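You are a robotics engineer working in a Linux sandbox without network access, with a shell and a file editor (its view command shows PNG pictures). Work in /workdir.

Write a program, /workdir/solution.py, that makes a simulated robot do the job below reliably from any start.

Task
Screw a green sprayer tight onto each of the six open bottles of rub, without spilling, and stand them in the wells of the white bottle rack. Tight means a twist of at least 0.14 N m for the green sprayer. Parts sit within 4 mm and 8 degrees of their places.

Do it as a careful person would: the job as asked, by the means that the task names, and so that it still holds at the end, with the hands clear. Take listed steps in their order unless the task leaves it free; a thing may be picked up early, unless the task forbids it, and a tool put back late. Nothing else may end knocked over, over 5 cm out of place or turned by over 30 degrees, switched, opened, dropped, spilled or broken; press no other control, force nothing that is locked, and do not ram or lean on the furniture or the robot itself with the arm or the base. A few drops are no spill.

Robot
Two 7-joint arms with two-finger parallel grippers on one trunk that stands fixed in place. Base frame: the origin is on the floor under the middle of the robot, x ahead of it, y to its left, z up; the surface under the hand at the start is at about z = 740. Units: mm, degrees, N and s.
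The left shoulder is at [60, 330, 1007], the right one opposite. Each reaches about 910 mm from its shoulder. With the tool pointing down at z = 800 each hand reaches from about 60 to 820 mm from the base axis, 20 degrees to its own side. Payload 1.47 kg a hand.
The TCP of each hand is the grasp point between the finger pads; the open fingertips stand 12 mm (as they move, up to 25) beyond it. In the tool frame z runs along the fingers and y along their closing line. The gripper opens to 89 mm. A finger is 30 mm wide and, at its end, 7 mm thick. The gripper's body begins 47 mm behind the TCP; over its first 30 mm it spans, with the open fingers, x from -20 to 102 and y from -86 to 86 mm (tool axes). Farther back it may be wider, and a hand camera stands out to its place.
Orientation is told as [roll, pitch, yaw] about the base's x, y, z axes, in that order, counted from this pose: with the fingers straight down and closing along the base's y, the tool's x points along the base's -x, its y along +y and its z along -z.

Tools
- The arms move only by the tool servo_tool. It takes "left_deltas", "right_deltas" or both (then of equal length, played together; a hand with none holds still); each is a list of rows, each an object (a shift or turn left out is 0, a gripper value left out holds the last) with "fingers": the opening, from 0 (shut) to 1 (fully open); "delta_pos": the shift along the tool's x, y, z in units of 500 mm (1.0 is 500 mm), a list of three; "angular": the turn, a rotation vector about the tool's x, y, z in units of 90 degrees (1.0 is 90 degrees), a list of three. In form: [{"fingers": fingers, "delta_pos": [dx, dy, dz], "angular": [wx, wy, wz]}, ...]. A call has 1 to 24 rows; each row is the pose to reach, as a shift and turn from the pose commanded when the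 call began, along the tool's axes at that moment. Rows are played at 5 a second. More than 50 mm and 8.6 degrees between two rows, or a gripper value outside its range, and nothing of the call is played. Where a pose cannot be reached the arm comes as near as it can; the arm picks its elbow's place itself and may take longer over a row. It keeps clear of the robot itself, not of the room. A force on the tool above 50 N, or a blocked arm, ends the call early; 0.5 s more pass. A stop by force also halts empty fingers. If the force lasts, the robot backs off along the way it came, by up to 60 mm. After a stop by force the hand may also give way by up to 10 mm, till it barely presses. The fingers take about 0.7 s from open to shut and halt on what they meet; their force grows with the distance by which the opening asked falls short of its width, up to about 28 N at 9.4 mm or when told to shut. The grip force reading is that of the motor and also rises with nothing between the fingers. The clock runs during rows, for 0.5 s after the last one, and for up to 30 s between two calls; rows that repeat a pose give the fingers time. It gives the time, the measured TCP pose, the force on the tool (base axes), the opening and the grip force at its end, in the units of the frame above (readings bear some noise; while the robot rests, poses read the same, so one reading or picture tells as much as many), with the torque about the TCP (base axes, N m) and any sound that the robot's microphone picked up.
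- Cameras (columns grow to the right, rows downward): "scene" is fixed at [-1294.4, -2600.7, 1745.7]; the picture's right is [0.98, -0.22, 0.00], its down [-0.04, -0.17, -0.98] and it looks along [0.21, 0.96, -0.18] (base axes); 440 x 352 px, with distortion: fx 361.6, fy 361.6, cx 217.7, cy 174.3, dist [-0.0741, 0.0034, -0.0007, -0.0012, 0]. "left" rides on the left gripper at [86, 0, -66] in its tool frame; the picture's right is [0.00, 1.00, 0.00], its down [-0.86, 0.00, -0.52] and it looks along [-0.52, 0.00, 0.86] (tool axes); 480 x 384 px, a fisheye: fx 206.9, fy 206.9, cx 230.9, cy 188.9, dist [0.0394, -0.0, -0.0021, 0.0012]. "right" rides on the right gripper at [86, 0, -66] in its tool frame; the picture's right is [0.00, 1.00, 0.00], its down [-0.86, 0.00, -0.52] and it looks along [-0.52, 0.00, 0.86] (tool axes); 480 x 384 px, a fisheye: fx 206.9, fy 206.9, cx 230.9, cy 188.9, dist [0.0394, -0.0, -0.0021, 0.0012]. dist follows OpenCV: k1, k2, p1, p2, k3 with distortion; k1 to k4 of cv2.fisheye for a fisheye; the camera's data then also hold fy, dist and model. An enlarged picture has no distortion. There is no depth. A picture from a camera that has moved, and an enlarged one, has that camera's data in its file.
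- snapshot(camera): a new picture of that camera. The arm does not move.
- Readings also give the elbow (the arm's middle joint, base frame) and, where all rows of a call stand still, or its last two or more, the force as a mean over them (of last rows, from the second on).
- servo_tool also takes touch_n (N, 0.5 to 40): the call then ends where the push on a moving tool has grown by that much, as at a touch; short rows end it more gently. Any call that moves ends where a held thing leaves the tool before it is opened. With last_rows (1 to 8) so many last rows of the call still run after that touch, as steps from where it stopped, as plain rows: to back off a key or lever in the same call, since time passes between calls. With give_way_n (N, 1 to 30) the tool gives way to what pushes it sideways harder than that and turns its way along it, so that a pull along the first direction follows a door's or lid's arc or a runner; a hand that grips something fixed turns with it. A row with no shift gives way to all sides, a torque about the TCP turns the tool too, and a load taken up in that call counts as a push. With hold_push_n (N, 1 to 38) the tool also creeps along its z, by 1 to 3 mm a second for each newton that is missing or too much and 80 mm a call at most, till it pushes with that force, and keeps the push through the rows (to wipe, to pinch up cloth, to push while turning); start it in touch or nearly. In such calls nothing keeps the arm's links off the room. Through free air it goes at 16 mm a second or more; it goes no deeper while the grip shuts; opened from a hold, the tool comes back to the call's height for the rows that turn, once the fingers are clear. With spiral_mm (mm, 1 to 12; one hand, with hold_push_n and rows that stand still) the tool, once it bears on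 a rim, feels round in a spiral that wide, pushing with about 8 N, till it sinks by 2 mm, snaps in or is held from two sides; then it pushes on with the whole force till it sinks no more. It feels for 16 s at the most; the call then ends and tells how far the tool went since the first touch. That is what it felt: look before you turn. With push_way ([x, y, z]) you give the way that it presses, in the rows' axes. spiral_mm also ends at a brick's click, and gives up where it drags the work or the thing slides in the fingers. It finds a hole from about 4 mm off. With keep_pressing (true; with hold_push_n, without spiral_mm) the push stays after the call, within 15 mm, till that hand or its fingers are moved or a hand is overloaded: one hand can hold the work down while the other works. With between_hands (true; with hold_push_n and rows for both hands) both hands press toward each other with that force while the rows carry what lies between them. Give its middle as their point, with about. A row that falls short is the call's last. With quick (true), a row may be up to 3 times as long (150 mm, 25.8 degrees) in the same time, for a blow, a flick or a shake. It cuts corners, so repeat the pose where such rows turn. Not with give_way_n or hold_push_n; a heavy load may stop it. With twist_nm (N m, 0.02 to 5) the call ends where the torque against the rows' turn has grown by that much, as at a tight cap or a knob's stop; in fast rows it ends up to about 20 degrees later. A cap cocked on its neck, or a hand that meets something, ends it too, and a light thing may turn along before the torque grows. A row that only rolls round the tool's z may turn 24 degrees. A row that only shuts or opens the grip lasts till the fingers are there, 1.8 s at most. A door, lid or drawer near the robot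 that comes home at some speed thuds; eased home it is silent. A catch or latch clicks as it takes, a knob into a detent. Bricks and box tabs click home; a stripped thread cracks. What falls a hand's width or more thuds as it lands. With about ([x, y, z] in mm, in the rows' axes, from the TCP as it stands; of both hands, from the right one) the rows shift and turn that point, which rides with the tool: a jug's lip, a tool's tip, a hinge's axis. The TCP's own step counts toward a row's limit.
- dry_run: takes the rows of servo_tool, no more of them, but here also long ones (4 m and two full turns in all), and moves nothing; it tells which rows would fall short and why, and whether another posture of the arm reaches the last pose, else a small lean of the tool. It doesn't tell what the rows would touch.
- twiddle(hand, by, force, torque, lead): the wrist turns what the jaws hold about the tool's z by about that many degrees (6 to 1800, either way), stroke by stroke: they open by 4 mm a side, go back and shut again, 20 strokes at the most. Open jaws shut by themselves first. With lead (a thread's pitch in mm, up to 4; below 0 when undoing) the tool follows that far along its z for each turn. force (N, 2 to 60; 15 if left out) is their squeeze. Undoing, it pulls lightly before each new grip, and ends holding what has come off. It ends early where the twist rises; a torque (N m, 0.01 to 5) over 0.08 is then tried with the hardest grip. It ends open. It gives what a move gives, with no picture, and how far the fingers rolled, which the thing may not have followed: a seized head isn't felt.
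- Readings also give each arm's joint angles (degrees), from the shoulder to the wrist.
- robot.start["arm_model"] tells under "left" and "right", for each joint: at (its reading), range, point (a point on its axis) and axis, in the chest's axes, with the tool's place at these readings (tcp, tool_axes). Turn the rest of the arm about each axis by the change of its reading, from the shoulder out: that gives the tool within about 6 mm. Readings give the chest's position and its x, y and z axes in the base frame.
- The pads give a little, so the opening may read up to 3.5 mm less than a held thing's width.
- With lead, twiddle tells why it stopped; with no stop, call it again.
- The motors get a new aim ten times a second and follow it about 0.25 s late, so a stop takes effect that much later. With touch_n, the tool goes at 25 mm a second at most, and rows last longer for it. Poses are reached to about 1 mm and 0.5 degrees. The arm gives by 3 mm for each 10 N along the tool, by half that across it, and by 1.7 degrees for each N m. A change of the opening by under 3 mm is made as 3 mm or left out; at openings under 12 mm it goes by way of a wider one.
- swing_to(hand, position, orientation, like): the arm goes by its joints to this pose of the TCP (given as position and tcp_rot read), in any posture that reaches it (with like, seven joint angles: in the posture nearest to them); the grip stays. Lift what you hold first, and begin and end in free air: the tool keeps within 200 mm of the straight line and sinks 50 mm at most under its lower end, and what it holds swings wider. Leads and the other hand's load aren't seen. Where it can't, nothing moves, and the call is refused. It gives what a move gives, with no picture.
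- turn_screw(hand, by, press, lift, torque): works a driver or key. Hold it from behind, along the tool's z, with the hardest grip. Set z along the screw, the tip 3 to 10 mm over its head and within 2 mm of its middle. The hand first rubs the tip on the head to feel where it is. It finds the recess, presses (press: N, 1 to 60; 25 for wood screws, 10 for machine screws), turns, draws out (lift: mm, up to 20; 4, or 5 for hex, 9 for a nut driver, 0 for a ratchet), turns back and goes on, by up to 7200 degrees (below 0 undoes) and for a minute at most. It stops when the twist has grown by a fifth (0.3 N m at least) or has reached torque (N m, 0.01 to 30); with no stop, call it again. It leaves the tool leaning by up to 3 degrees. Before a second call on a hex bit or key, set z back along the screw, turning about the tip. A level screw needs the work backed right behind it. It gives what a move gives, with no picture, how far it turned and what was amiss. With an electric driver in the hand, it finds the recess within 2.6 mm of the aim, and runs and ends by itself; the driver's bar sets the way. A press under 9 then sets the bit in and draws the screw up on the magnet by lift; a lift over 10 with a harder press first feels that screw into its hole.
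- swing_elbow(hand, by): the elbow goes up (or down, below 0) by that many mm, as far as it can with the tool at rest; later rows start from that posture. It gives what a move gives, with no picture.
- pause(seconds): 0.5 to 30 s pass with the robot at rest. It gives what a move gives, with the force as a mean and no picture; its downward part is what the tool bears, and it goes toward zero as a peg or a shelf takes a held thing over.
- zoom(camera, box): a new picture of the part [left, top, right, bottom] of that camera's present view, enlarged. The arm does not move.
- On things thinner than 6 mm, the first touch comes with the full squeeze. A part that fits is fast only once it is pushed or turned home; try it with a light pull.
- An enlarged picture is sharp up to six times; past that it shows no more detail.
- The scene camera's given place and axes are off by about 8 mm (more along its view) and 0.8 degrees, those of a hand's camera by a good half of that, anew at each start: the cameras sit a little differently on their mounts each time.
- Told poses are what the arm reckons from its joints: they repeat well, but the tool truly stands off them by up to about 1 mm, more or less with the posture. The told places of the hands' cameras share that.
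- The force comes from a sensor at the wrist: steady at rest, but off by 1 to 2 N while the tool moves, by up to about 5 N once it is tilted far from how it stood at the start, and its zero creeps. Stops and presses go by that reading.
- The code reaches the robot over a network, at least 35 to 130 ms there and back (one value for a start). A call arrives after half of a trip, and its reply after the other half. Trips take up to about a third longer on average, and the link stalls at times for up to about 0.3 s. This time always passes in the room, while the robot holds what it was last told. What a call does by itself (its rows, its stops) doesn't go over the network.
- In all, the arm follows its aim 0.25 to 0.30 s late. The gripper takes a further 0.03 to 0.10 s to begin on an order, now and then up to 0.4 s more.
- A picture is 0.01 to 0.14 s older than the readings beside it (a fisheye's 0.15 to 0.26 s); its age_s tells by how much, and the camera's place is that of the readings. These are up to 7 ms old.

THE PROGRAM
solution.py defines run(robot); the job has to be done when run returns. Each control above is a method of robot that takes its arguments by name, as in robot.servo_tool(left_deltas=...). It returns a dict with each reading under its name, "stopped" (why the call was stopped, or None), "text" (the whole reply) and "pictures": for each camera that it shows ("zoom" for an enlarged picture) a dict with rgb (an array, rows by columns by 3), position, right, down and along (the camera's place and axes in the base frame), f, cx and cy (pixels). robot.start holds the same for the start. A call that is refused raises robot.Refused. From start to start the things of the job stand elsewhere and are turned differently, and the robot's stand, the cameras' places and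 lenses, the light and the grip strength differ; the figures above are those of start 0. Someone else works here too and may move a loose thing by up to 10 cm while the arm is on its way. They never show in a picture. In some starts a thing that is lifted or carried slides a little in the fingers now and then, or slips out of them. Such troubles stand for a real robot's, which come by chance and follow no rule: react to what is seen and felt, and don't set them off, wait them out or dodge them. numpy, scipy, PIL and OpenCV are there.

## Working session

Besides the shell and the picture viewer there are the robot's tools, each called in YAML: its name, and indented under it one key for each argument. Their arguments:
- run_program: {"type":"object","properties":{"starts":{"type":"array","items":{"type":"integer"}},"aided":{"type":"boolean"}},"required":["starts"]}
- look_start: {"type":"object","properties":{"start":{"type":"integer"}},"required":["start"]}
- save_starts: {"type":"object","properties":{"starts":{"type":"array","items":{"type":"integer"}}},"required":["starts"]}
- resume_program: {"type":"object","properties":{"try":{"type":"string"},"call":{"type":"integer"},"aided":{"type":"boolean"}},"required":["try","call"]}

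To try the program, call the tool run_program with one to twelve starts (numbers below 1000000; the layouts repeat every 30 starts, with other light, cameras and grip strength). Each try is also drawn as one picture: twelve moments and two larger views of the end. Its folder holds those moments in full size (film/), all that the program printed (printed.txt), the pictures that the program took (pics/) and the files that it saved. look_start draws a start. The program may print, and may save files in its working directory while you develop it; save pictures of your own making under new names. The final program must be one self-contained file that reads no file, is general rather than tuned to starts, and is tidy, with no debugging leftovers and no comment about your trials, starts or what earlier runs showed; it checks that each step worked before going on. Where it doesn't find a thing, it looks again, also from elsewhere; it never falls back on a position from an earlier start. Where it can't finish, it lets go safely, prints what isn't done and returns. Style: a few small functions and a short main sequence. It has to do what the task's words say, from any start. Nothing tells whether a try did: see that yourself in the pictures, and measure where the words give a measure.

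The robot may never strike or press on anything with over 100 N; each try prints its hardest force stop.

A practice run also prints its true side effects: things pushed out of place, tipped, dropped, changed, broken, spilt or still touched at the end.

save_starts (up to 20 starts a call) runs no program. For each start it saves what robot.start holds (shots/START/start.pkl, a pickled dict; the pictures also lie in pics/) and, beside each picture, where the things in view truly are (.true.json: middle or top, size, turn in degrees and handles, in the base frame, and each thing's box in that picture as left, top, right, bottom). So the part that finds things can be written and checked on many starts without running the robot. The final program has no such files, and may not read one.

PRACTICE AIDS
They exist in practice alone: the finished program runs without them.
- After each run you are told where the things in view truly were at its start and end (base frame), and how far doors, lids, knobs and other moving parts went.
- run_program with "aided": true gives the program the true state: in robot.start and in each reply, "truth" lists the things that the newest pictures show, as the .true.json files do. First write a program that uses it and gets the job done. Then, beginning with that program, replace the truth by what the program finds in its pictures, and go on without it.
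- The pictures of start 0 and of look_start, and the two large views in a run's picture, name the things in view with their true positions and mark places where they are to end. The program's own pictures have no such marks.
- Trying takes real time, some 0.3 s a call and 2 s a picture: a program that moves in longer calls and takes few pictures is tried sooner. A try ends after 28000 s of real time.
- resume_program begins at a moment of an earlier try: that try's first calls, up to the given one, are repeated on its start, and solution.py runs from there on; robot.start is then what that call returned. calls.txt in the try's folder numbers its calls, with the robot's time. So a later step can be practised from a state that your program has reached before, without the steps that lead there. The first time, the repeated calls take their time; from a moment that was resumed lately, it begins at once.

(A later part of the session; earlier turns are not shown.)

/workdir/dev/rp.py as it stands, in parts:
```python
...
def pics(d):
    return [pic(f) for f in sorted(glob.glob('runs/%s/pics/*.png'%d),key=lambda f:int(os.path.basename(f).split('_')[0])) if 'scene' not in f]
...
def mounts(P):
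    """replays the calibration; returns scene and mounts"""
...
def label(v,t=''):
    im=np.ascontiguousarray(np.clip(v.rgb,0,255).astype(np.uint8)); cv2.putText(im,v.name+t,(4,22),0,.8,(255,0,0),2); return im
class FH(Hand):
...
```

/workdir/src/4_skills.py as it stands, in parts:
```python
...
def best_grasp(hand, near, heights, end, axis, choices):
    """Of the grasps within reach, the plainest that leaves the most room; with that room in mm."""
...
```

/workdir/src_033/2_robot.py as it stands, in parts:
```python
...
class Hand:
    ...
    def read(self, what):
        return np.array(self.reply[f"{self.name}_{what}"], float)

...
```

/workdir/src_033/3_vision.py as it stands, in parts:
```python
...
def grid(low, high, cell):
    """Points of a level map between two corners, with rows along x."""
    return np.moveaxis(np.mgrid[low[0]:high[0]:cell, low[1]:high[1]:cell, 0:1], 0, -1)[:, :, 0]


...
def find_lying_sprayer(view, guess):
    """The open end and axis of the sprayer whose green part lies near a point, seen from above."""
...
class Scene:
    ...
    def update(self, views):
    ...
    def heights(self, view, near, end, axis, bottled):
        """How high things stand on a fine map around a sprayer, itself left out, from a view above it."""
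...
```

run_program:
  starts: [144,145,146,147,148,149,171,163,168,167,164,162]

```text
start 144: the program ran to its end; ended at 1548 s after 1006 calls; force stops 0; side effects: none; picture: runs/033_start144/film.png
truly, at the start (base frame, mm): white bottle rack middle [517.0, 65.0, 750.0], turned 170.0 degrees; open bottle of rub middle [389.0, -120.0, 771.0], turned -40.0 degrees; open bottle of rub middle [449.0, -117.0, 771.0], turned 7.0 degrees; open bottle of rub middle [509.0, -113.0, 771.0], turned 54.0 degrees; open bottle of rub middle [386.0, -63.0, 771.0], turned 101.0 degrees; open bottle of rub middle [446.0, -59.0, 771.0], turned 148.0 degrees; open bottle of rub middle [506.0, -55.0, 771.0], turned -165.0 degrees; green sprayer middle [447.0, 440.0, 752.0], turned -153.0 degrees; green sprayer middle [511.0, 404.0, 752.0], turned 78.0 degrees; green sprayer middle [389.0, 185.0, 752.0], turned 70.0 degrees; green sprayer middle [433.0, 283.0, 752.0], turned -132.0 degrees; green sprayer middle [586.0, 312.0, 752.0], turned 24.0 degrees; green sprayer middle [344.0, 134.0, 752.0], turned -98.0 degrees; pink sprayer holder middle [505.0, 295.0, 764.0], turned -90.0 degrees; small blue tray middle [448.0, -88.0, 747.0], turned -87.0 degrees; capping leaflet middle [758.0, 102.0, 873.0], turned -100.0 degrees
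truly, at the end (base frame, mm): white bottle rack middle [517.0, 65.0, 750.0], turned 170.0 degrees; open bottle of rub middle [471.0, 99.0, 773.0], turned -170.0 degrees; open bottle of rub middle [512.0, 38.0, 773.0], turned -127.0 degrees; open bottle of rub middle [460.0, 48.0, 773.0], turned -75.0 degrees; open bottle of rub middle [572.0, 81.0, 773.0], turned -44.0 degrees; open bottle of rub middle [522.0, 90.0, 773.0], turned 8.0 degrees; open bottle of rub middle [562.0, 30.0, 773.0], turned 62.0 degrees; green sprayer middle [572.0, 81.0, 787.0], turned -99.0 degrees; green sprayer middle [460.0, 48.0, 787.0], turned -108.0 degrees; green sprayer middle [522.0, 90.0, 787.0], turned -125.0 degrees; green sprayer middle [562.0, 30.0, 787.0], turned -125.0 degrees; green sprayer middle [512.0, 38.0, 787.0], turned -106.0 degrees; green sprayer middle [471.0, 99.0, 787.0], turned -102.0 degrees; pink sprayer holder middle [505.0, 295.0, 764.0], turned -90.0 degrees; drip pan middle [539.0, 585.0, 750.0], turned -90.0 degrees; teal face cloth middle [658.0, -375.0, 765.0], its own corners [[761.0, -358.0, 747.0], [669.0, -441.0, 743.0], [691.0, -453.0, 744.0], [703.0, -296.0, 747.0]], 23% lying open
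Looking again, because the sprayer is not where it was seen.
Done: six bottles stand in the rack with their sprayers tight.

start 145: the program ran to its end; ended at 1709 s after 1056 calls; force stops 0; side effects: none; picture: runs/033_start145/film.png
truly, at the start (base frame, mm): white bottle rack middle [628.0, 39.0, 750.0], turned -92.0 degrees; open bottle of rub middle [486.0, -169.0, 771.0], turned -48.0 degrees; open bottle of rub middle [546.0, -174.0, 771.0], turned -1.0 degrees; open bottle of rub middle [606.0, -179.0, 771.0], turned 46.0 degrees; open bottle of rub middle [491.0, -111.0, 771.0], turned 93.0 degrees; open bottle of rub middle [551.0, -116.0, 771.0], turned 140.0 degrees; open bottle of rub middle [611.0, -121.0, 771.0], turned -173.0 degrees; green sprayer middle [520.0, 143.0, 752.0], turned -26.0 degrees; green sprayer middle [721.0, 52.0, 752.0], turned -180.0 degrees; green sprayer middle [521.0, 80.0, 752.0], turned 149.0 degrees; green sprayer middle [462.0, -34.0, 752.0], turned 14.0 degrees; green sprayer middle [724.0, 323.0, 752.0], turned 165.0 degrees; pink sprayer holder middle [650.0, 233.0, 764.0], turned -92.0 degrees; small blue tray middle [548.0, -145.0, 747.0], turned -95.0 degrees; drip pan middle [689.0, 535.0, 750.0], turned -90.0 degrees
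truly, at the end (base frame, mm): white bottle rack middle [627.0, 39.0, 750.0], turned -92.0 degrees; open bottle of rub middle [603.0, 92.0, 773.0], turned -171.0 degrees; open bottle of rub middle [602.0, 40.0, 773.0], turned -131.0 degrees; open bottle of rub middle [599.0, -12.0, 773.0], turned -78.0 degrees; open bottle of rub middle [655.0, 90.0, 773.0], turned -33.0 degrees; open bottle of rub middle [653.0, 38.0, 773.0], turned 17.0 degrees; open bottle of rub middle [651.0, -15.0, 773.0], turned 67.0 degrees; green sprayer middle [599.0, -12.0, 787.0], turned -129.0 degrees; green sprayer middle [651.0, -15.0, 787.0], turned -141.0 degrees; green sprayer middle [655.0, 90.0, 787.0], turned -121.0 degrees; green sprayer middle [653.0, 38.0, 787.0], turned 122.0 degrees; green sprayer middle [603.0, 92.0, 787.0], turned -108.0 degrees; green sprayer middle [602.0, 40.0, 787.0], turned -143.0 degrees; small blue tray middle [548.0, -144.0, 747.0], turned -95.0 degrees; pink sprayer holder middle [650.0, 233.0, 764.0], turned -92.0 degrees
Looking again, because the left hand was stopped on its way: stopped in row 5 (left hand): the held thing left the tool; the commanded pose is now the measured one.
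Looking again, because a sprayer had to be pushed into the open first.
Done: six bottles stand in the rack with their sprayers tight.

start 146: the program ran to its end; ended at 1401 s after 917 calls; force stops 0; side effects: none; picture: runs/033_start146/film.png
truly, at the start (base frame, mm): white bottle rack middle [517.0, 144.0, 750.0], turned -92.0 degrees; open bottle of rub middle [407.0, -93.0, 771.0], turned -37.0 degrees; open bottle of rub middle [467.0, -86.0, 771.0], turned 10.0 degrees; open bottle of rub middle [527.0, -80.0, 771.0], turned 57.0 degrees; open bottle of rub middle [401.0, -35.0, 771.0], turned 104.0 degrees; open bottle of rub middle [461.0, -28.0, 771.0], turned 151.0 degrees; open bottle of rub middle [520.0, -22.0, 771.0], turned -162.0 degrees; green sprayer middle [582.0, 290.0, 752.0], turned -10.0 degrees; green sprayer middle [386.0, 110.0, 752.0], turned 64.0 degrees; green sprayer middle [577.0, 440.0, 752.0], turned 132.0 degrees; green sprayer middle [387.0, 362.0, 752.0], turned 165.0 degrees; green sprayer middle [394.0, 60.0, 752.0], turned 43.0 degrees; green sprayer middle [353.0, 166.0, 752.0], turned -168.0 degrees; small blue tray middle [464.0, -57.0, 747.0], turned -84.0 degrees; pink sprayer holder middle [505.0, 345.0, 764.0], turned -90.0 degrees; capping leaflet middle [747.0, 177.0, 873.0], turned -83.0 degrees
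truly, at the end (base frame, mm): white bottle rack middle [517.0, 144.0, 750.0], turned -91.0 degrees; open bottle of rub middle [492.0, 146.0, 773.0], turned -176.0 degrees; open bottle of rub middle [543.0, 92.0, 773.0], turned -121.0 degrees; open bottle of rub middle [491.0, 93.0, 773.0], turned -76.0 degrees; open bottle of rub middle [493.0, 197.0, 773.0], turned -39.0 degrees; open bottle of rub middle [544.0, 196.0, 773.0], turned 13.0 degrees; open bottle of rub middle [543.0, 144.0, 773.0], turned 59.0 degrees; green sprayer middle [492.0, 146.0, 787.0], turned -125.0 degrees; green sprayer middle [544.0, 196.0, 787.0], turned -108.0 degrees; green sprayer middle [491.0, 93.0, 787.0], turned -126.0 degrees; green sprayer middle [493.0, 197.0, 787.0], turned -117.0 degrees; green sprayer middle [543.0, 144.0, 787.0], turned -115.0 degrees; green sprayer middle [543.0, 92.0, 787.0], turned -125.0 degrees; pink sprayer holder middle [505.0, 345.0, 764.0], turned -90.0 degrees; teal face cloth middle [658.0, -325.0, 765.0], its own corners [[761.0, -308.0, 747.0], [669.0, -391.0, 743.0], [691.0, -403.0, 744.0], [703.0, -246.0, 747.0]], 23% lying open; drip pan middle [539.0, 635.0, 750.0], turned -90.0 degrees
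Done: six bottles stand in the rack with their sprayers tight.

start 147: the program ran to its end; ended at 1553 s after 1020 calls; force stops 0; side effects: none; picture: runs/033_start147/film.png
truly, at the start (base frame, mm): white bottle rack middle [550.0, 87.0, 750.0], turned -144.0 degrees; open bottle of rub middle [517.0, -131.0, 771.0], turned -46.0 degrees; open bottle of rub middle [577.0, -135.0, 771.0], turned 1.0 degrees; open bottle of rub middle [637.0, -138.0, 771.0], turned 48.0 degrees; open bottle of rub middle [520.0, -73.0, 771.0], turned 95.0 degrees; open bottle of rub middle [580.0, -77.0, 771.0], turned 142.0 degrees; open bottle of rub middle [640.0, -80.0, 771.0], turned -171.0 degrees; green sprayer middle [694.0, 445.0, 752.0], turned -143.0 degrees; green sprayer middle [750.0, 389.0, 752.0], turned 137.0 degrees; green sprayer middle [594.0, 249.0, 752.0], turned -63.0 degrees; green sprayer middle [633.0, 402.0, 752.0], turned 161.0 degrees; green sprayer middle [663.0, 35.0, 752.0], turned -135.0 degrees; small blue tray middle [579.0, -106.0, 747.0], turned -93.0 degrees
truly, at the end (base frame, mm): white bottle rack middle [550.0, 87.0, 750.0], turned -144.0 degrees; open bottle of rub middle [607.0, 96.0, 773.0], turned -179.0 degrees; open bottle of rub middle [566.0, 66.0, 773.0], turned -130.0 degrees; open bottle of rub middle [524.0, 36.0, 773.0], turned -73.0 degrees; open bottle of rub middle [577.0, 139.0, 773.0], turned -40.0 degrees; open bottle of rub middle [536.0, 108.0, 773.0], turned 10.0 degrees; open bottle of rub middle [493.0, 79.0, 773.0], turned 57.0 degrees; green sprayer middle [566.0, 66.0, 787.0], turned -107.0 degrees; green sprayer middle [577.0, 139.0, 787.0], turned -131.0 degrees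; green sprayer middle [607.0, 96.0, 787.0], turned -113.0 degrees; green sprayer middle [493.0, 79.0, 787.0], turned -131.0 degrees; green sprayer middle [524.0, 36.0, 787.0], turned -124.0 degrees; green sprayer middle [536.0, 108.0, 787.0], turned -82.0 degrees; pink sprayer holder middle [660.0, 295.0, 764.0], turned -91.0 degrees
Done: six bottles stand in the rack with their sprayers tight.

start 148: the program ran to its end; ended at 1564 s after 1018 calls; force stops 0; side effects: none; picture: runs/033_start148/film.png
truly, at the start (base frame, mm): white bottle rack middle [439.0, 224.0, 750.0], turned -2.0 degrees; open bottle of rub middle [496.0, -120.0, 771.0], turned -52.0 degrees; open bottle of rub middle [555.0, -130.0, 771.0], turned -5.0 degrees; open bottle of rub middle [614.0, -140.0, 771.0], turned 42.0 degrees; open bottle of rub middle [505.0, -63.0, 771.0], turned 89.0 degrees; open bottle of rub middle [565.0, -73.0, 771.0], turned 136.0 degrees; open bottle of rub middle [624.0, -82.0, 771.0], turned -177.0 degrees; green sprayer middle [546.0, 55.0, 752.0], turned -90.0 degrees; green sprayer middle [692.0, 116.0, 752.0], turned 171.0 degrees; green sprayer middle [570.0, 448.0, 752.0], turned 119.0 degrees; green sprayer middle [657.0, 114.0, 752.0], turned 162.0 degrees; green sprayer middle [719.0, 51.0, 752.0], turned 65.0 degrees; green sprayer middle [595.0, 189.0, 752.0], turned 103.0 degrees; small blue tray middle [560.0, -101.0, 747.0], turned -99.0 degrees; pink sprayer holder middle [605.0, 295.0, 764.0], turned -90.0 degrees; drip pan middle [639.0, 585.0, 750.0], turned -90.0 degrees
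truly, at the end (base frame, mm): white bottle rack middle [439.0, 224.0, 750.0], turned -2.0 degrees; open bottle of rub middle [489.0, 196.0, 773.0], turned 177.0 degrees; open bottle of rub middle [437.0, 198.0, 773.0], turned -133.0 degrees; open bottle of rub middle [386.0, 200.0, 773.0], turned -81.0 degrees; open bottle of rub middle [492.0, 248.0, 773.0], turned -42.0 degrees; open bottle of rub middle [439.0, 250.0, 773.0], turned 4.0 degrees; open bottle of rub middle [388.0, 252.0, 773.0], turned 52.0 degrees; green sprayer middle [489.0, 196.0, 787.0], turned -123.0 degrees; green sprayer middle [386.0, 200.0, 787.0], turned -111.0 degrees; green sprayer middle [388.0, 252.0, 787.0], turned 141.0 degrees; green sprayer middle [437.0, 198.0, 787.0], turned -109.0 degrees; green sprayer middle [439.0, 250.0, 787.0], turned -128.0 degrees; green sprayer middle [492.0, 248.0, 787.0], turned -82.0 degrees; pink sprayer holder middle [605.0, 295.0, 764.0], turned -90.0 degrees
Done: six bottles stand in the rack with their sprayers tight.

start 149: the program ran to its end; ended at 1466 s after 921 calls; force stops 0; side effects: none; picture: runs/033_start149/film.png
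truly, at the start (base frame, mm): white bottle rack middle [531.0, 4.0, 750.0], turned -101.0 degrees; open bottle of rub middle [346.0, -213.0, 771.0], turned -38.0 degrees; open bottle of rub middle [406.0, -208.0, 771.0], turned 9.0 degrees; open bottle of rub middle [466.0, -203.0, 771.0], turned 56.0 degrees; open bottle of rub middle [341.0, -155.0, 771.0], turned 103.0 degrees; open bottle of rub middle [401.0, -150.0, 771.0], turned 150.0 degrees; open bottle of rub middle [461.0, -145.0, 771.0], turned -163.0 degrees; green sprayer middle [605.0, 264.0, 752.0], turned -152.0 degrees; green sprayer middle [594.0, 322.0, 752.0], turned -146.0 degrees; green sprayer middle [404.0, 30.0, 752.0], turned -173.0 degrees; green sprayer middle [413.0, 252.0, 752.0], turned -87.0 degrees; green sprayer middle [286.0, -47.0, 752.0], turned 67.0 degrees; green sprayer middle [509.0, 319.0, 752.0], turned -65.0 degrees; pink sprayer holder middle [505.0, 195.0, 764.0], turned -90.0 degrees; small blue tray middle [404.0, -179.0, 747.0], turned -85.0 degrees; capping leaflet middle [728.0, 3.0, 873.0], turned -88.0 degrees
truly, at the end (base frame, mm): white bottle rack middle [531.0, 4.0, 750.0], turned -101.0 degrees; open bottle of rub middle [495.0, -42.0, 773.0], turned -153.0 degrees; open bottle of rub middle [505.0, 9.0, 773.0], turned -108.0 degrees; open bottle of rub middle [547.0, -52.0, 773.0], turned -60.0 degrees; open bottle of rub middle [556.0, -1.0, 773.0], turned -20.0 degrees; open bottle of rub middle [567.0, 50.0, 773.0], turned 24.0 degrees; open bottle of rub middle [516.0, 60.0, 773.0], turned 77.0 degrees; green sprayer middle [567.0, 50.0, 787.0], turned -115.0 degrees; green sprayer middle [556.0, -1.0, 787.0], turned -107.0 degrees; green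 sprayer middle [547.0, -52.0, 787.0], turned -159.0 degrees; green sprayer middle [516.0, 60.0, 787.0], turned -144.0 degrees; green sprayer middle [505.0, 9.0, 787.0], turned -166.0 degrees; green sprayer middle [495.0, -42.0, 787.0], turned -73.0 degrees; drip pan middle [539.0, 485.0, 750.0], turned -90.0 degrees; small blue tray middle [404.0, -178.0, 747.0], turned -85.0 degrees; pink sprayer holder middle [505.0, 195.0, 764.0], turned -90.0 degrees
Done: six bottles stand in the rack with their sprayers tight.

start 171: the program ran to its end; ended at 1770 s after 1093 calls; force stops 0; side effects: none; picture: runs/033_start171/film.png
truly, at the start (base frame, mm): white bottle rack middle [399.0, -41.0, 750.0], turned 4.0 degrees; open bottle of rub middle [412.0, -218.0, 771.0], turned -41.0 degrees; open bottle of rub middle [472.0, -216.0, 771.0], turned 6.0 degrees; open bottle of rub middle [532.0, -213.0, 771.0], turned 53.0 degrees; open bottle of rub middle [409.0, -160.0, 771.0], turned 100.0 degrees; open bottle of rub middle [469.0, -158.0, 771.0], turned 147.0 degrees; open bottle of rub middle [529.0, -155.0, 771.0], turned -166.0 degrees; green sprayer middle [525.0, -37.0, 752.0], turned -70.0 degrees; green sprayer middle [577.0, 157.0, 752.0], turned 176.0 degrees; green sprayer middle [528.0, 87.0, 752.0], turned -107.0 degrees; green sprayer middle [369.0, 55.0, 752.0], turned -137.0 degrees; green sprayer middle [616.0, 274.0, 752.0], turned -28.0 degrees; green sprayer middle [413.0, 78.0, 752.0], turned -99.0 degrees; pink sprayer holder middle [505.0, 195.0, 764.0], turned -90.0 degrees; small blue tray middle [471.0, -187.0, 747.0], turned -88.0 degrees; capping leaflet middle [718.0, -36.0, 873.0], turned -88.0 degrees
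truly, at the end (base frame, mm): white bottle rack middle [399.0, -41.0, 750.0], turned 4.0 degrees; open bottle of rub middle [348.0, -71.0, 773.0], turned -156.0 degrees; open bottle of rub middle [346.0, -19.0, 773.0], turned -111.0 degrees; open bottle of rub middle [400.0, -68.0, 773.0], turned -70.0 degrees; open bottle of rub middle [397.0, -16.0, 773.0], turned -33.0 degrees; open bottle of rub middle [449.0, -12.0, 773.0], turned 21.0 degrees; open bottle of rub middle [453.0, -64.0, 773.0], turned 65.0 degrees; green sprayer middle [397.0, -16.0, 787.0], turned -103.0 degrees; green sprayer middle [348.0, -71.0, 787.0], turned -79.0 degrees; green sprayer middle [400.0, -68.0, 787.0], turned -118.0 degrees; green sprayer middle [346.0, -19.0, 787.0], turned -128.0 degrees; green sprayer middle [453.0, -64.0, 787.0], turned -132.0 degrees; green sprayer middle [449.0, -12.0, 787.0], turned -84.0 degrees; drip pan middle [539.0, 485.0, 750.0], turned -90.0 degrees; pink sprayer holder middle [505.0, 195.0, 764.0], turned -90.0 degrees; small blue tray middle [471.0, -186.0, 747.0], turned -88.0 degrees
Looking again, because a sprayer had to be pushed into the open first.
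Looking again, because a sprayer had to be pushed into the open first.
Looking again, because a sprayer had to be pushed into the open first.
Done: six bottles stand in the rack with their sprayers tight.

start 163: the program ran to its end; ended at 1678 s after 1060 calls; force stops 0; side effects: none; picture: runs/033_start163/film.png
truly, at the start (base frame, mm): white bottle rack middle [490.0, 0.0, 750.0], turned -90.0 degrees; open bottle of rub middle [437.0, -240.0, 771.0], turned -36.0 degrees; open bottle of rub middle [497.0, -233.0, 771.0], turned 11.0 degrees; open bottle of rub middle [557.0, -226.0, 771.0], turned 58.0 degrees; open bottle of rub middle [431.0, -182.0, 771.0], turned 105.0 degrees; open bottle of rub middle [490.0, -175.0, 771.0], turned 152.0 degrees; open bottle of rub middle [550.0, -168.0, 771.0], turned -161.0 degrees; green sprayer middle [429.0, 194.0, 752.0], turned -76.0 degrees; green sprayer middle [649.0, 112.0, 752.0], turned -131.0 degrees; green sprayer middle [525.0, 273.0, 752.0], turned -161.0 degrees; green sprayer middle [581.0, 41.0, 752.0], turned 169.0 degrees; green sprayer middle [464.0, 266.0, 752.0], turned 26.0 degrees; green sprayer middle [400.0, -28.0, 752.0], turned -13.0 degrees; small blue tray middle [494.0, -204.0, 747.0], turned -83.0 degrees; pink sprayer holder middle [581.0, 180.0, 764.0], turned -98.0 degrees; teal face cloth middle [658.0, -475.0, 765.0], its own corners [[761.0, -458.0, 747.0], [669.0, -541.0, 743.0], [691.0, -553.0, 744.0], [704.0, -396.0, 747.0]], 23% lying open
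truly, at the end (base frame, mm): white bottle rack middle [490.0, 0.0, 750.0], turned -90.0 degrees; open bottle of rub middle [515.0, -52.0, 773.0], turned -142.0 degrees; open bottle of rub middle [463.0, -1.0, 773.0], turned -93.0 degrees; open bottle of rub middle [464.0, -52.0, 773.0], turned -49.0 degrees; open bottle of rub middle [516.0, 52.0, 773.0], turned -16.0 degrees; open bottle of rub middle [516.0, 0.0, 773.0], turned 35.0 degrees; open bottle of rub middle [464.0, 52.0, 773.0], turned 80.0 degrees; green sprayer middle [464.0, 52.0, 787.0], turned -145.0 degrees; green sprayer middle [464.0, -52.0, 787.0], turned -97.0 degrees; green sprayer middle [516.0, 52.0, 787.0], turned -153.0 degrees; green sprayer middle [515.0, -52.0, 787.0], turned -82.0 degrees; green sprayer middle [516.0, 0.0, 787.0], turned -108.0 degrees; green sprayer middle [463.0, -1.0, 787.0], turned -69.0 degrees; drip pan middle [539.0, 485.0, 750.0], turned -90.0 degrees; small blue tray middle [494.0, -203.0, 747.0], turned -84.0 degrees; pink sprayer holder middle [581.0, 180.0, 764.0], turned -98.0 degrees
Looking again, because a sprayer had to be pushed into the open first.
Done: six bottles stand in the rack with their sprayers tight.

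start 168: the program ran to its end; ended at 1469 s after 968 calls; force stops 0; side effects: none; picture: runs/033_start168/film.png
truly, at the start (base frame, mm): white bottle rack middle [437.0, -60.0, 750.0], turned -96.0 degrees; open bottle of rub middle [399.0, -266.0, 771.0], turned -52.0 degrees; open bottle of rub middle [458.0, -275.0, 771.0], turned -5.0 degrees; open bottle of rub middle [517.0, -284.0, 771.0], turned 42.0 degrees; open bottle of rub middle [407.0, -209.0, 771.0], turned 89.0 degrees; open bottle of rub middle [467.0, -218.0, 771.0], turned 136.0 degrees; open bottle of rub middle [526.0, -227.0, 771.0], turned -177.0 degrees; green sprayer middle [647.0, -95.0, 752.0], turned -142.0 degrees; green sprayer middle [438.0, 86.0, 752.0], turned 137.0 degrees; green sprayer middle [597.0, -241.0, 752.0], turned -72.0 degrees; green sprayer middle [674.0, 212.0, 752.0], turned -36.0 degrees; green sprayer middle [438.0, 152.0, 752.0], turned 136.0 degrees; green sprayer middle [467.0, 262.0, 752.0], turned -94.0 degrees; pink sprayer holder middle [555.0, 145.0, 764.0], turned -90.0 degrees; small blue tray middle [462.0, -247.0, 747.0], turned -99.0 degrees; capping leaflet middle [781.0, -81.0, 873.0], turned -97.0 degrees
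truly, at the end (base frame, mm): white bottle rack middle [439.0, -60.0, 750.0], turned -96.0 degrees; open bottle of rub middle [460.0, -114.0, 773.0], turned -163.0 degrees; open bottle of rub middle [412.0, -56.0, 773.0], turned -112.0 degrees; open bottle of rub middle [408.0, -108.0, 773.0], turned -67.0 degrees; open bottle of rub middle [470.0, -10.0, 773.0], turned -34.0 degrees; open bottle of rub middle [465.0, -62.0, 773.0], turned 16.0 degrees; open bottle of rub middle [419.0, -4.0, 773.0], turned 65.0 degrees; green sprayer middle [465.0, -62.0, 787.0], turned -125.0 degrees; green sprayer middle [408.0, -108.0, 787.0], turned -119.0 degrees; green sprayer middle [419.0, -4.0, 787.0], turned -126.0 degrees; green sprayer middle [460.0, -114.0, 787.0], turned -135.0 degrees; green sprayer middle [470.0, -10.0, 787.0], turned -110.0 degrees; green sprayer middle [412.0, -56.0, 787.0], turned -114.0 degrees; small blue tray middle [463.0, -246.0, 747.0], turned -99.0 degrees; drip pan middle [589.0, 435.0, 750.0], turned -90.0 degrees; pink sprayer holder middle [555.0, 145.0, 764.0], turned -90.0 degrees
Done: six bottles stand in the rack with their sprayers tight.

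start 167: the program ran to its end; ended at 2002 s after 1249 calls; force stops 0; side effects: none; picture: runs/033_start167/film.png
truly, at the start (base frame, mm): white bottle rack middle [553.0, 132.0, 750.0], turned -14.0 degrees; open bottle of rub middle [451.0, -79.0, 771.0], turned -38.0 degrees; open bottle of rub middle [511.0, -74.0, 771.0], turned 9.0 degrees; open bottle of rub middle [570.0, -69.0, 771.0], turned 56.0 degrees; open bottle of rub middle [446.0, -21.0, 771.0], turned 103.0 degrees; open bottle of rub middle [506.0, -16.0, 771.0], turned 150.0 degrees; open bottle of rub middle [566.0, -11.0, 771.0], turned -163.0 degrees; green sprayer middle [478.0, 321.0, 752.0], turned -15.0 degrees; green sprayer middle [717.0, 323.0, 752.0], turned 172.0 degrees; green sprayer middle [562.0, 419.0, 752.0], turned -161.0 degrees; green sprayer middle [471.0, 228.0, 752.0], turned -125.0 degrees; green sprayer middle [421.0, 197.0, 752.0], turned -142.0 degrees; green sprayer middle [522.0, 380.0, 752.0], turned -62.0 degrees; small blue tray middle [508.0, -45.0, 747.0], turned -85.0 degrees; pink sprayer holder middle [639.0, 324.0, 764.0], turned -91.0 degrees; drip pan middle [639.0, 635.0, 750.0], turned -90.0 degrees
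truly, at the end (base frame, mm): white bottle rack middle [553.0, 132.0, 750.0], turned -14.0 degrees; open bottle of rub middle [599.0, 94.0, 773.0], turned -171.0 degrees; open bottle of rub middle [508.0, 168.0, 773.0], turned -116.0 degrees; open bottle of rub middle [571.0, -69.0, 771.0], turned 56.0 degrees; open bottle of rub middle [611.0, 144.0, 773.0], turned -33.0 degrees; open bottle of rub middle [560.0, 156.0, 773.0], turned 13.0 degrees; open bottle of rub middle [547.0, 106.0, 773.0], turned 64.0 degrees; green sprayer middle [560.0, 156.0, 787.0], turned -104.0 degrees; green sprayer middle [524.0, 118.0, 773.0], turned -42.0 degrees; green sprayer middle [599.0, 94.0, 787.0], turned -121.0 degrees; green sprayer middle [508.0, 168.0, 787.0], turned -132.0 degrees; green sprayer middle [547.0, 106.0, 787.0], turned -101.0 degrees; green sprayer middle [611.0, 144.0, 787.0], turned -99.0 degrees; pink sprayer holder middle [639.0, 324.0, 764.0], turned -91.0 degrees
Looking again, because the left arm was stopped: stopped (left hand): the held thing left the tool; the commanded pose is now the measured one.
Looking again, because there is no room for the fingers beside a sprayer.
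Looking again, because there is no room for the fingers beside a sprayer.
Looking again, because there is no room for the fingers beside a sprayer.
Looking again, because there is no room for the fingers beside a sprayer.
Looking again, because there is no room for the fingers beside a sprayer.
Looking again, because there is no room for the fingers beside a sprayer.
Looking again, because there is no room for the fingers beside a sprayer.
Looking again, because there is no room for the fingers beside a sprayer.
Looking again, because there is no room for the fingers beside a sprayer.
Looking again, because there is no room for the fingers beside a sprayer.
Looking again, because there is no room for the fingers beside a sprayer.
Looking again, because there is no room for the fingers beside a sprayer.
Looking again, because there is no room for the fingers beside a sprayer.
Not done: 1 of the six bottles are not capped and in the rack.

start 164: the program ran to its end; ended at 1618 s after 1058 calls; force stops 0; side effects: none; picture: runs/033_start164/film.png
truly, at the start (base frame, mm): white bottle rack middle [490.0, 156.0, 750.0], turned -89.0 degrees; open bottle of rub middle [293.0, -41.0, 771.0], turned -42.0 degrees; open bottle of rub middle [353.0, -40.0, 771.0], turned 5.0 degrees; open bottle of rub middle [413.0, -40.0, 771.0], turned 52.0 degrees; open bottle of rub middle [292.0, 17.0, 771.0], turned 99.0 degrees; open bottle of rub middle [352.0, 18.0, 771.0], turned 146.0 degrees; open bottle of rub middle [412.0, 18.0, 771.0], turned -167.0 degrees; green sprayer middle [572.0, 290.0, 752.0], turned 49.0 degrees; green sprayer middle [415.0, 224.0, 752.0], turned 62.0 degrees; green sprayer middle [361.0, 175.0, 752.0], turned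 -157.0 degrees; green sprayer middle [551.0, 471.0, 752.0], turned 116.0 degrees; green sprayer middle [313.0, 188.0, 752.0], turned -130.0 degrees; green sprayer middle [560.0, 24.0, 752.0], turned -129.0 degrees; small blue tray middle [353.0, -11.0, 747.0], turned -89.0 degrees; pink sprayer holder middle [505.0, 345.0, 764.0], turned -90.0 degrees; capping leaflet middle [736.0, 104.0, 873.0], turned -84.0 degrees
truly, at the end (base frame, mm): white bottle rack middle [490.0, 155.0, 750.0], turned -88.0 degrees; open bottle of rub middle [466.0, 102.0, 773.0], turned 158.0 degrees; open bottle of rub middle [464.0, 154.0, 773.0], turned -147.0 degrees; open bottle of rub middle [463.0, 206.0, 773.0], turned -100.0 degrees; open bottle of rub middle [517.0, 104.0, 773.0], turned -65.0 degrees; open bottle of rub middle [516.0, 156.0, 773.0], turned -16.0 degrees; open bottle of rub middle [515.0, 208.0, 773.0], turned 40.0 degrees; green sprayer middle [466.0, 102.0, 787.0], turned -104.0 degrees; green sprayer middle [464.0, 154.0, 787.0], turned -111.0 degrees; green sprayer middle [463.0, 206.0, 787.0], turned -104.0 degrees; green sprayer middle [517.0, 104.0, 787.0], turned -86.0 degrees; green sprayer middle [516.0, 156.0, 787.0], turned -114.0 degrees; green sprayer middle [515.0, 208.0, 787.0], turned -91.0 degrees; pink sprayer holder middle [505.0, 345.0, 764.0], turned -90.0 degrees; teal face cloth middle [658.0, -325.0, 765.0], its own corners [[761.0, -308.0, 747.0], [669.0, -391.0, 743.0], [691.0, -403.0, 744.0], [703.0, -246.0, 747.0]], 23% lying open; drip pan middle [539.0, 635.0, 750.0], turned -90.0 degrees
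Looking again, because a sprayer had to be pushed into the open first.
Done: six bottles stand in the rack with their sprayers tight.

start 162: the program ran to its end; ended at 1606 s after 1020 calls; force stops 0; side effects: none; picture: runs/033_start162/film.png
truly, at the start (base frame, mm): white bottle rack middle [487.0, 34.0, 750.0], turned -89.0 degrees; open bottle of rub middle [374.0, -175.0, 771.0], turned -39.0 degrees; open bottle of rub middle [434.0, -171.0, 771.0], turned 8.0 degrees; open bottle of rub middle [494.0, -167.0, 771.0], turned 55.0 degrees; open bottle of rub middle [370.0, -117.0, 771.0], turned 102.0 degrees; open bottle of rub middle [430.0, -113.0, 771.0], turned 149.0 degrees; open bottle of rub middle [490.0, -109.0, 771.0], turned -164.0 degrees; green sprayer middle [384.0, 266.0, 752.0], turned 64.0 degrees; green sprayer middle [352.0, -8.0, 752.0], turned 171.0 degrees; green sprayer middle [386.0, 57.0, 752.0], turned 166.0 degrees; green sprayer middle [470.0, 400.0, 752.0], turned 146.0 degrees; green sprayer middle [382.0, 85.0, 752.0], turned 165.0 degrees; green sprayer middle [578.0, 46.0, 752.0], turned -50.0 degrees; pink sprayer holder middle [505.0, 245.0, 764.0], turned -90.0 degrees; small blue tray middle [432.0, -142.0, 747.0], turned -86.0 degrees; capping leaflet middle [715.0, -1.0, 873.0], turned -92.0 degrees
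truly, at the end (base frame, mm): white bottle rack middle [487.0, 34.0, 750.0], turned -89.0 degrees; open bottle of rub middle [461.0, 34.0, 773.0], turned -157.0 degrees; open bottle of rub middle [514.0, -18.0, 773.0], turned -109.0 degrees; open bottle of rub middle [462.0, -18.0, 773.0], turned -68.0 degrees; open bottle of rub middle [513.0, 35.0, 773.0], turned -31.0 degrees; open bottle of rub middle [512.0, 87.0, 773.0], turned 20.0 degrees; open bottle of rub middle [460.0, 86.0, 773.0], turned 72.0 degrees; green sprayer middle [512.0, 87.0, 787.0], turned -114.0 degrees; green sprayer middle [514.0, -18.0, 787.0], turned -120.0 degrees; green sprayer middle [513.0, 35.0, 787.0], turned -72.0 degrees; green sprayer middle [461.0, 34.0, 787.0], turned -94.0 degrees; green sprayer middle [460.0, 86.0, 787.0], turned -108.0 degrees; green sprayer middle [462.0, -18.0, 787.0], turned -121.0 degrees; pink sprayer holder middle [505.0, 245.0, 764.0], turned -90.0 degrees; drip pan middle [539.0, 535.0, 750.0], turned -90.0 degrees; small blue tray middle [432.0, -141.0, 747.0], turned -86.0 degrees
Looking again, because the left hand's swing_to was refused: it found no way there; nothing moved.
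Done: six bottles stand in the rack with their sprayers tight.
```

View /workdir/runs/033_start167/film.png

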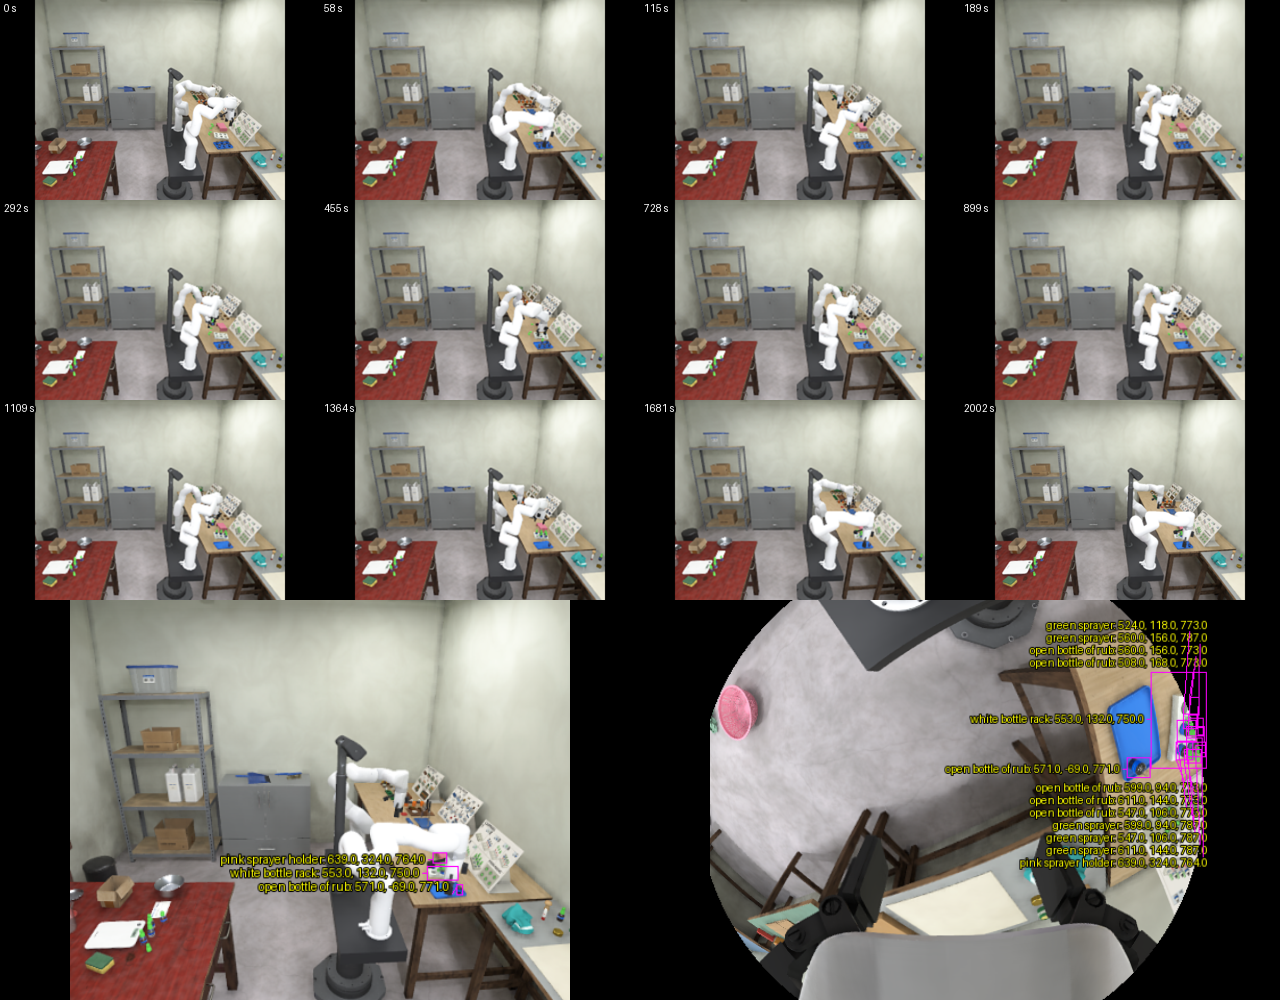

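```bash
cd /workdir
ls runs/033_start167; ls runs/033_start167/pics | wc -l; grep -n "left the tool" runs/033_start167/calls.txt | head; cat dev/rp.py | head -60
```

```text
calls.txt
film
film.png
pics
printed.txt
solution.py
448
exec(open('dev/off.py').read())
import json,os,re
def pic(f,mount=None):
    j=json.load(open(f[:-4]+'.json')); j['rgb']=cv2.imread(f)[...,::-1]
    v=View(j,np.zeros(6) if mount is None else mount); v.name=os.path.basename(f)[:-4]; v.n=int(v.name.split('_')[0]); return v
def pics(d):
    return [pic(f) for f in sorted(glob.glob('runs/%s/pics/*.png'%d),key=lambda f:int(os.path.basename(f).split('_')[0])) if 'scene' not in f]
def aimed(v,z=752): a=v.axes[:,2]; return v.place+a*(z-v.place[2])/a[2]
def mounts(P):
    """replays the calibration; returns scene and mounts"""
    whole=[v for v in P if v.bend is not None][2:10]; z=[v for v in P if v.bend is None][:14]
    M={'left':np.zeros(6),'right':np.zeros(6)}
    for v in P:
        if v.bend is not None: v.mount=M[v.name.split('_')[1]]
    sc=Scene(); sc.update(whole)
    for h,vs in (('left',z[:7]),('right',z[7:])):
        for v in vs: v.mount=M[h]
        for _ in range(2): M[h][:],ok=fit_mount(vs,sc.rack,sc.rack_yaw)
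    sc.update(whole); return sc,M
def label(v,t=''):
    im=np.ascontiguousarray(np.clip(v.rgb,0,255).astype(np.uint8)); cv2.putText(im,v.name+t,(4,22),0,.8,(255,0,0),2); return im
class FH(Hand):
    def __init__(s,name): s.name=name; s.side=1 if name=='left' else -1; s.shoulder=np.array([60,330*s.side,1007.])
```

```bash
cd /workdir && head -3 runs/033_start167/calls.txt | cut -c1-300; awk '$1+0>=800 && $1+0<=900' runs/033_start167/calls.txt | cut -c1-170 | sed -n 1,100p; ls runs/033_start167/pics | grep png | sort -n | sed -n 100,135p | tr '\n' ' '
```

```text
1 1.2 s pause
2 1.3 s snapshot
3 2.5 s pause
800 1247.8 s swing_to
801 1251.1 s swing_to
802 1252.0 s servo_tool
803 1254.0 s swing_to
804 1255.2 s pause
805 1255.3 s snapshot
806 1256.5 s swing_to
807 1257.7 s pause
808 1257.8 s snapshot
809 1262.7 s swing_to
810 1263.9 s pause
811 1264.0 s snapshot
812 1265.3 s swing_to
813 1266.6 s pause
814 1266.7 s snapshot
815 1270.3 s swing_to
816 1271.2 s servo_tool
817 1272.8 s swing_to
818 1274.0 s pause
819 1274.1 s snapshot
820 1281.1 s swing_to
821 1282.3 s pause
822 1282.4 s snapshot
823 1286.5 s swing_to
824 1287.7 s pause
825 1287.8 s snapshot
826 1289.9 s swing_to
827 1291.1 s pause
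828 1291.2 s snapshot
829 1295.3 s swing_to
830 1302.0 s swing_to
831 1303.2 s pause
832 1303.3 s zoom
833 1304.7 s servo_tool
834 1305.5 s swing_to
835 1308.9 s swing_to
836 1309.7 s servo_tool
837 1312.0 s swing_to
838 1313.1 s pause
839 1313.3 s snapshot
840 1315.3 s swing_to
841 1316.5 s pause
842 1316.6 s snapshot
843 1320.8 s swing_to
844 1322.0 s pause
845 1322.1 s snapshot
846 1323.4 s swing_to
847 1324.6 s pause
848 1324.7 s snapshot
849 1328.5 s swing_to
850 1329.3 s servo_tool
851 1330.8 s swing_to
852 1332.0 s pause
853 1332.2 s snapshot
854 1338.9 s swing_to
855 1340.1 s pause
856 1340.2 s snapshot
857 1344.3 s swing_to
858 1345.5 s pause
859 1345.7 s snapshot
860 1347.1 s swing_to
861 1348.3 s pause
862 1348.4 s snapshot
863 1352.0 s swing_to
864 1358.7 s swing_to
865 1361.4 s swing_to
866 1362.7 s pause
867 1362.8 s zoom
868 1364.1 s servo_tool
869 1366.3 s servo_tool
870 1368.3 s swing_to
871 1370.7 s swing_to
872 1371.6 s swing_to
873 1372.4 s servo_tool
874 1374.3 s swing_to
875 1375.5 s pause
876 1375.6 s snapshot
877 1377.0 s swing_to
878 1378.2 s pause
879 1378.3 s snapshot
880 1383.2 s swing_to
881 1384.4 s pause
882 1384.6 s snapshot
883 1386.6 s swing_to
884 1387.8 s pause
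885 1387.9 s snapshot
886 1392.4 s swing_to
887 1393.3 s servo_tool
888 1394.9 s swing_to
889 1396.1 s pause
890 1396.2 s snapshot
891 1403.1 s swing_to
892 1404.3 s pause
893 1404.4 s snapshot
894 1408.5 s swing_to
895 1409.7 s pause
896 1409.8 s snapshot
897 1411.2 s swing_to
898 1412.4 s pause
899 1412.5 s snapshot
829_right.png 832_right.png 835_right.png 838_right.png 843_left.png 846_left.png 850_left.png 853_left.png 857_zoom.png 864_right.png 867_right.png 870_right.png 873_right.png 878_left.png 881_left.png 884_left.png 887_left.png 892_zoom.png 899_right.png 902_right.png 905_right.png 908_right.png 913_left.png 916_left.png 919_left.png 922_left.png 927_zoom.png 937_right.png 940_right.png 943_right.png 946_right.png 951_left.png 954_left.png 957_left.png 960_left.png 964_zoom.png 
```

```bash
cd /workdir && sed -n 755,803p runs/033_start167/calls.txt | tr '\n' ';'; ls runs/033_start167/pics | grep png | sort -n | sed -n 88,100p | tr '\n' ' '; python3 - <<'E'
exec(open('dev/rp.py').read())
P=pics('033_start167')
z=[v for v in P if v.bend is None and 775<v.n<900]
print([(v.name,v.told_place.round()) for v in z])
ims=[cv2.resize(label(v),(480,480)) for v in z[:6]]
while len(ims)%3: ims.append(ims[0]*0)
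cv2.imwrite('pics/m.png',np.vstack([np.hstack(ims[i:i+3]) for i in range(0,len(ims),3)])[...,::-1])
E
```

```text
755 1173.7 s servo_tool;756 1174.7 s servo_tool;757 1175.9 s pause;758 1176.2 s zoom;759 1177.4 s servo_tool;760 1180.5 s servo_tool;761 1181.6 s servo_tool;762 1183.6 s servo_tool;763 1185.2 s servo_tool;764 1187.0 s swing_to;765 1188.1 s servo_tool;766 1188.9 s swing_to;767 1193.0 s swing_to;768 1194.2 s servo_tool;769 1196.2 s swing_to;770 1197.5 s pause;771 1197.5 s snapshot;772 1198.9 s swing_to;773 1200.1 s pause;774 1200.2 s snapshot;775 1205.1 s swing_to;776 1206.3 s pause;777 1206.4 s snapshot;778 1207.8 s swing_to;779 1209.0 s pause;780 1209.1 s snapshot;781 1212.9 s swing_to;782 1214.3 s servo_tool;783 1215.7 s swing_to;784 1216.9 s pause;785 1217.0 s snapshot;786 1223.8 s swing_to;787 1225.0 s pause;788 1225.1 s snapshot;789 1229.2 s swing_to;790 1230.5 s pause;791 1230.5 s snapshot;792 1232.7 s swing_to;793 1233.9 s pause;794 1234.0 s snapshot;795 1238.2 s swing_to;796 1244.3 s swing_to;797 1245.5 s pause;798 1245.6 s zoom;799 1246.9 s servo_tool;800 1247.8 s swing_to;801 1251.1 s swing_to;802 1252.0 s servo_tool;803 1254.0 s swing_to;709_zoom.png 713_zoom.png 715_zoom.png 744_zoom.png 747_zoom.png 759_zoom.png 767_zoom.png 770_zoom.png 796_zoom.png 799_zoom.png 811_zoom.png 816_zoom.png 829_right.png [('796_zoom', array([ 546.,  106., 1005.])), ('799_zoom', array([ 508.,  181., 1006.])), ('811_zoom', array([ 710.,  336., 1041.])), ('816_zoom', array([738., 201., 904.])), ('857_zoom', array([ 530.,  128., 1041.])), ('892_zoom', array([ 538.,  138., 1041.]))]
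```

View /workdir/pics/m.png

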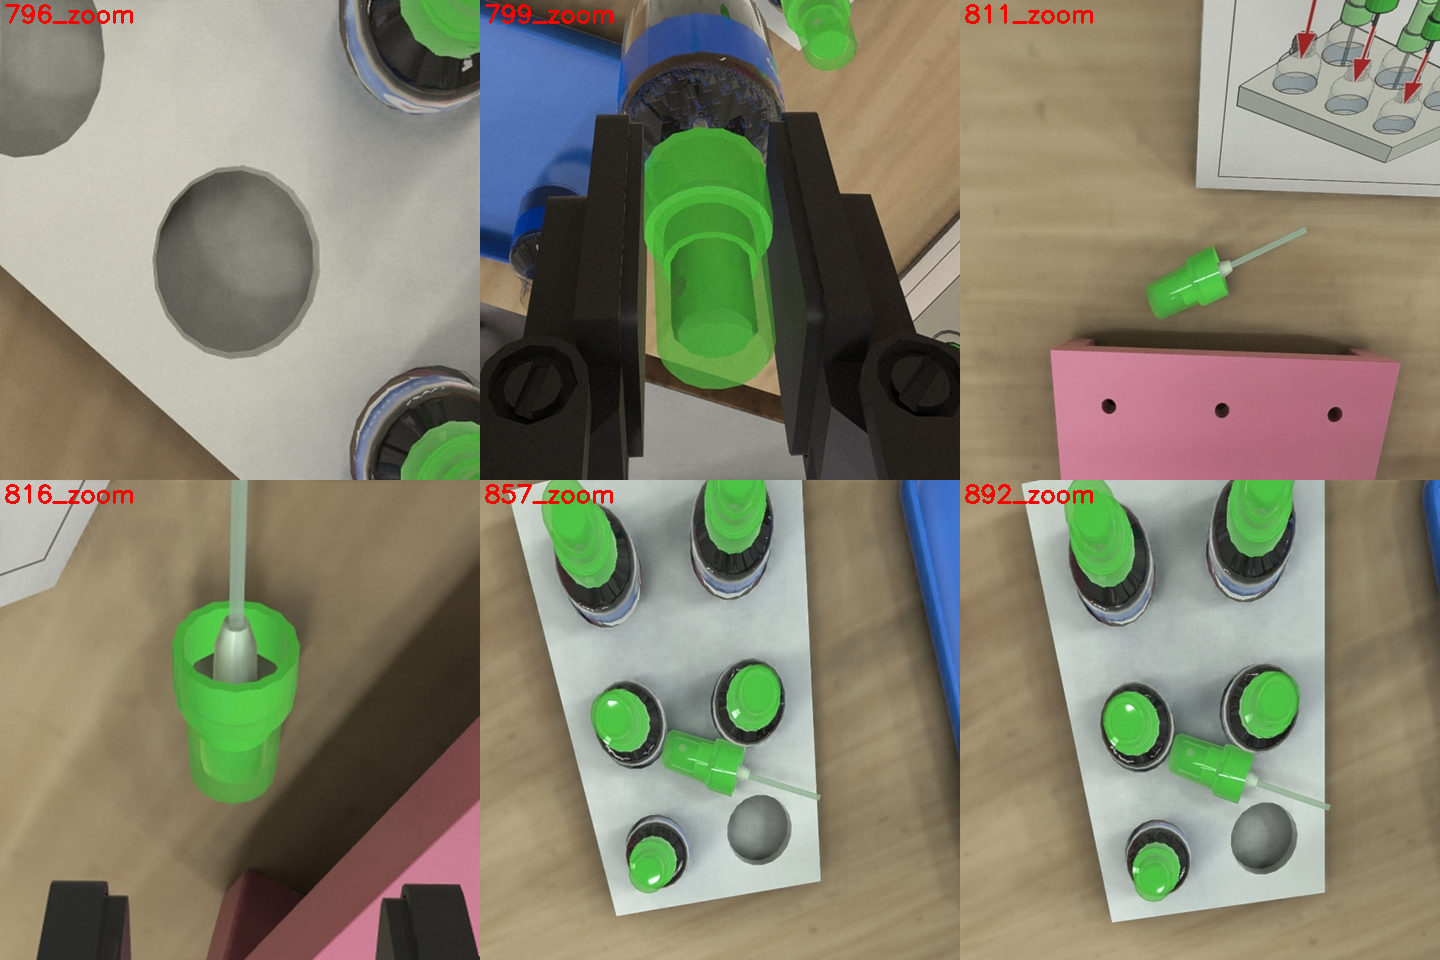

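```bash
cd /workdir && cat dev/ed.py && python3 - <<'E'
exec(open('dev/rp.py').read())
P=pics('033_start167')
sc,M=mounts(P)
whole=[v for v in P if v.bend is not None and 825<v.n<856]
sc.update(whole)
print(len(whole),np.round(sc.lying),np.round(sc.upright),np.round(sc.bottles))
v=[v for v in P if v.n==857][0]; v.mount=M['left']
end,axis=find_lying_sprayer(v,sc.lying[0]); print(end,axis)
near=grid(end-150,end+150,1.0); H=sc.heights(v,near,end,axis,False)
h=FH('left')
import itertools
bites=lambda *a: True
for al in (-20,-26,-32,-38,-44):
    G=list(itertools.product((al,),(14,),(-30,-15,0,15,30),(-12,0,12),(1,-1)))
    print(al,best_grasp(h,near,H,end,axis,G))
E
```

```text
def sub(path, old, new):
    s=open(path).read(); assert s.count(old)==1,(path,old,s.count(old)); open(path,'w').write(s.replace(old,new))
def cut(path, a, b, new):
    s=open(path).read(); i=s.index(a); j=s.index(b,i) if b else len(s); open(path,'w').write(s[:i]+new+s[j:])
H,G,R,V,S,M=['/workdir/src/'+n for n in ('0_head.py','1_geometry.py','2_robot.py','3_vision.py','4_skills.py','5_main.py')]
8 [[530. 128. 771.]] [[546. 106. 785.]
 [610. 144. 785.]
 [598.  94. 785.]
 [560. 156. 785.]
 [508. 168. 785.]] [[570. -70. 744.]]
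[524.44 119.71 773.05] [ 0.63  0.77 -0.13]
-20 ((-20, 14, 0, 0, 1), -1)
-26 ((-26, 14, -30, -12, 1), 0)
-32 ((-32, 14, -15, 0, 1), 2)
-38 ((-38, 14, 0, 0, 1), 4)
-44 ((-44, 14, 0, 0, 1), 4)
```

```bash
cd /workdir && python3 - <<'E'
exec(open('dev/rp.py').read())
import itertools
# the views before each push: zooms from cruise height that are followed by no close view
out=[]
for d in ('033_start171','033_start164','033_start163','033_start145'):
    P=pics(d); sc,M=mounts(P)
    for a,b in zip(P,P[1:]):
        if a.bend is None and abs(a.told_place[2]-1041)<3 and b.bend is not None and a.n>70:
            out.append(cv2.resize(label(a,' '+d[-3:]),(400,400)))
print(len(out))
while len(out)%3: out.append(out[0]*0)
cv2.imwrite('pics/m.png',np.vstack([np.hstack(out[i:i+3]) for i in range(0,len(out),3)])[...,::-1])
E
```

```text
6
```

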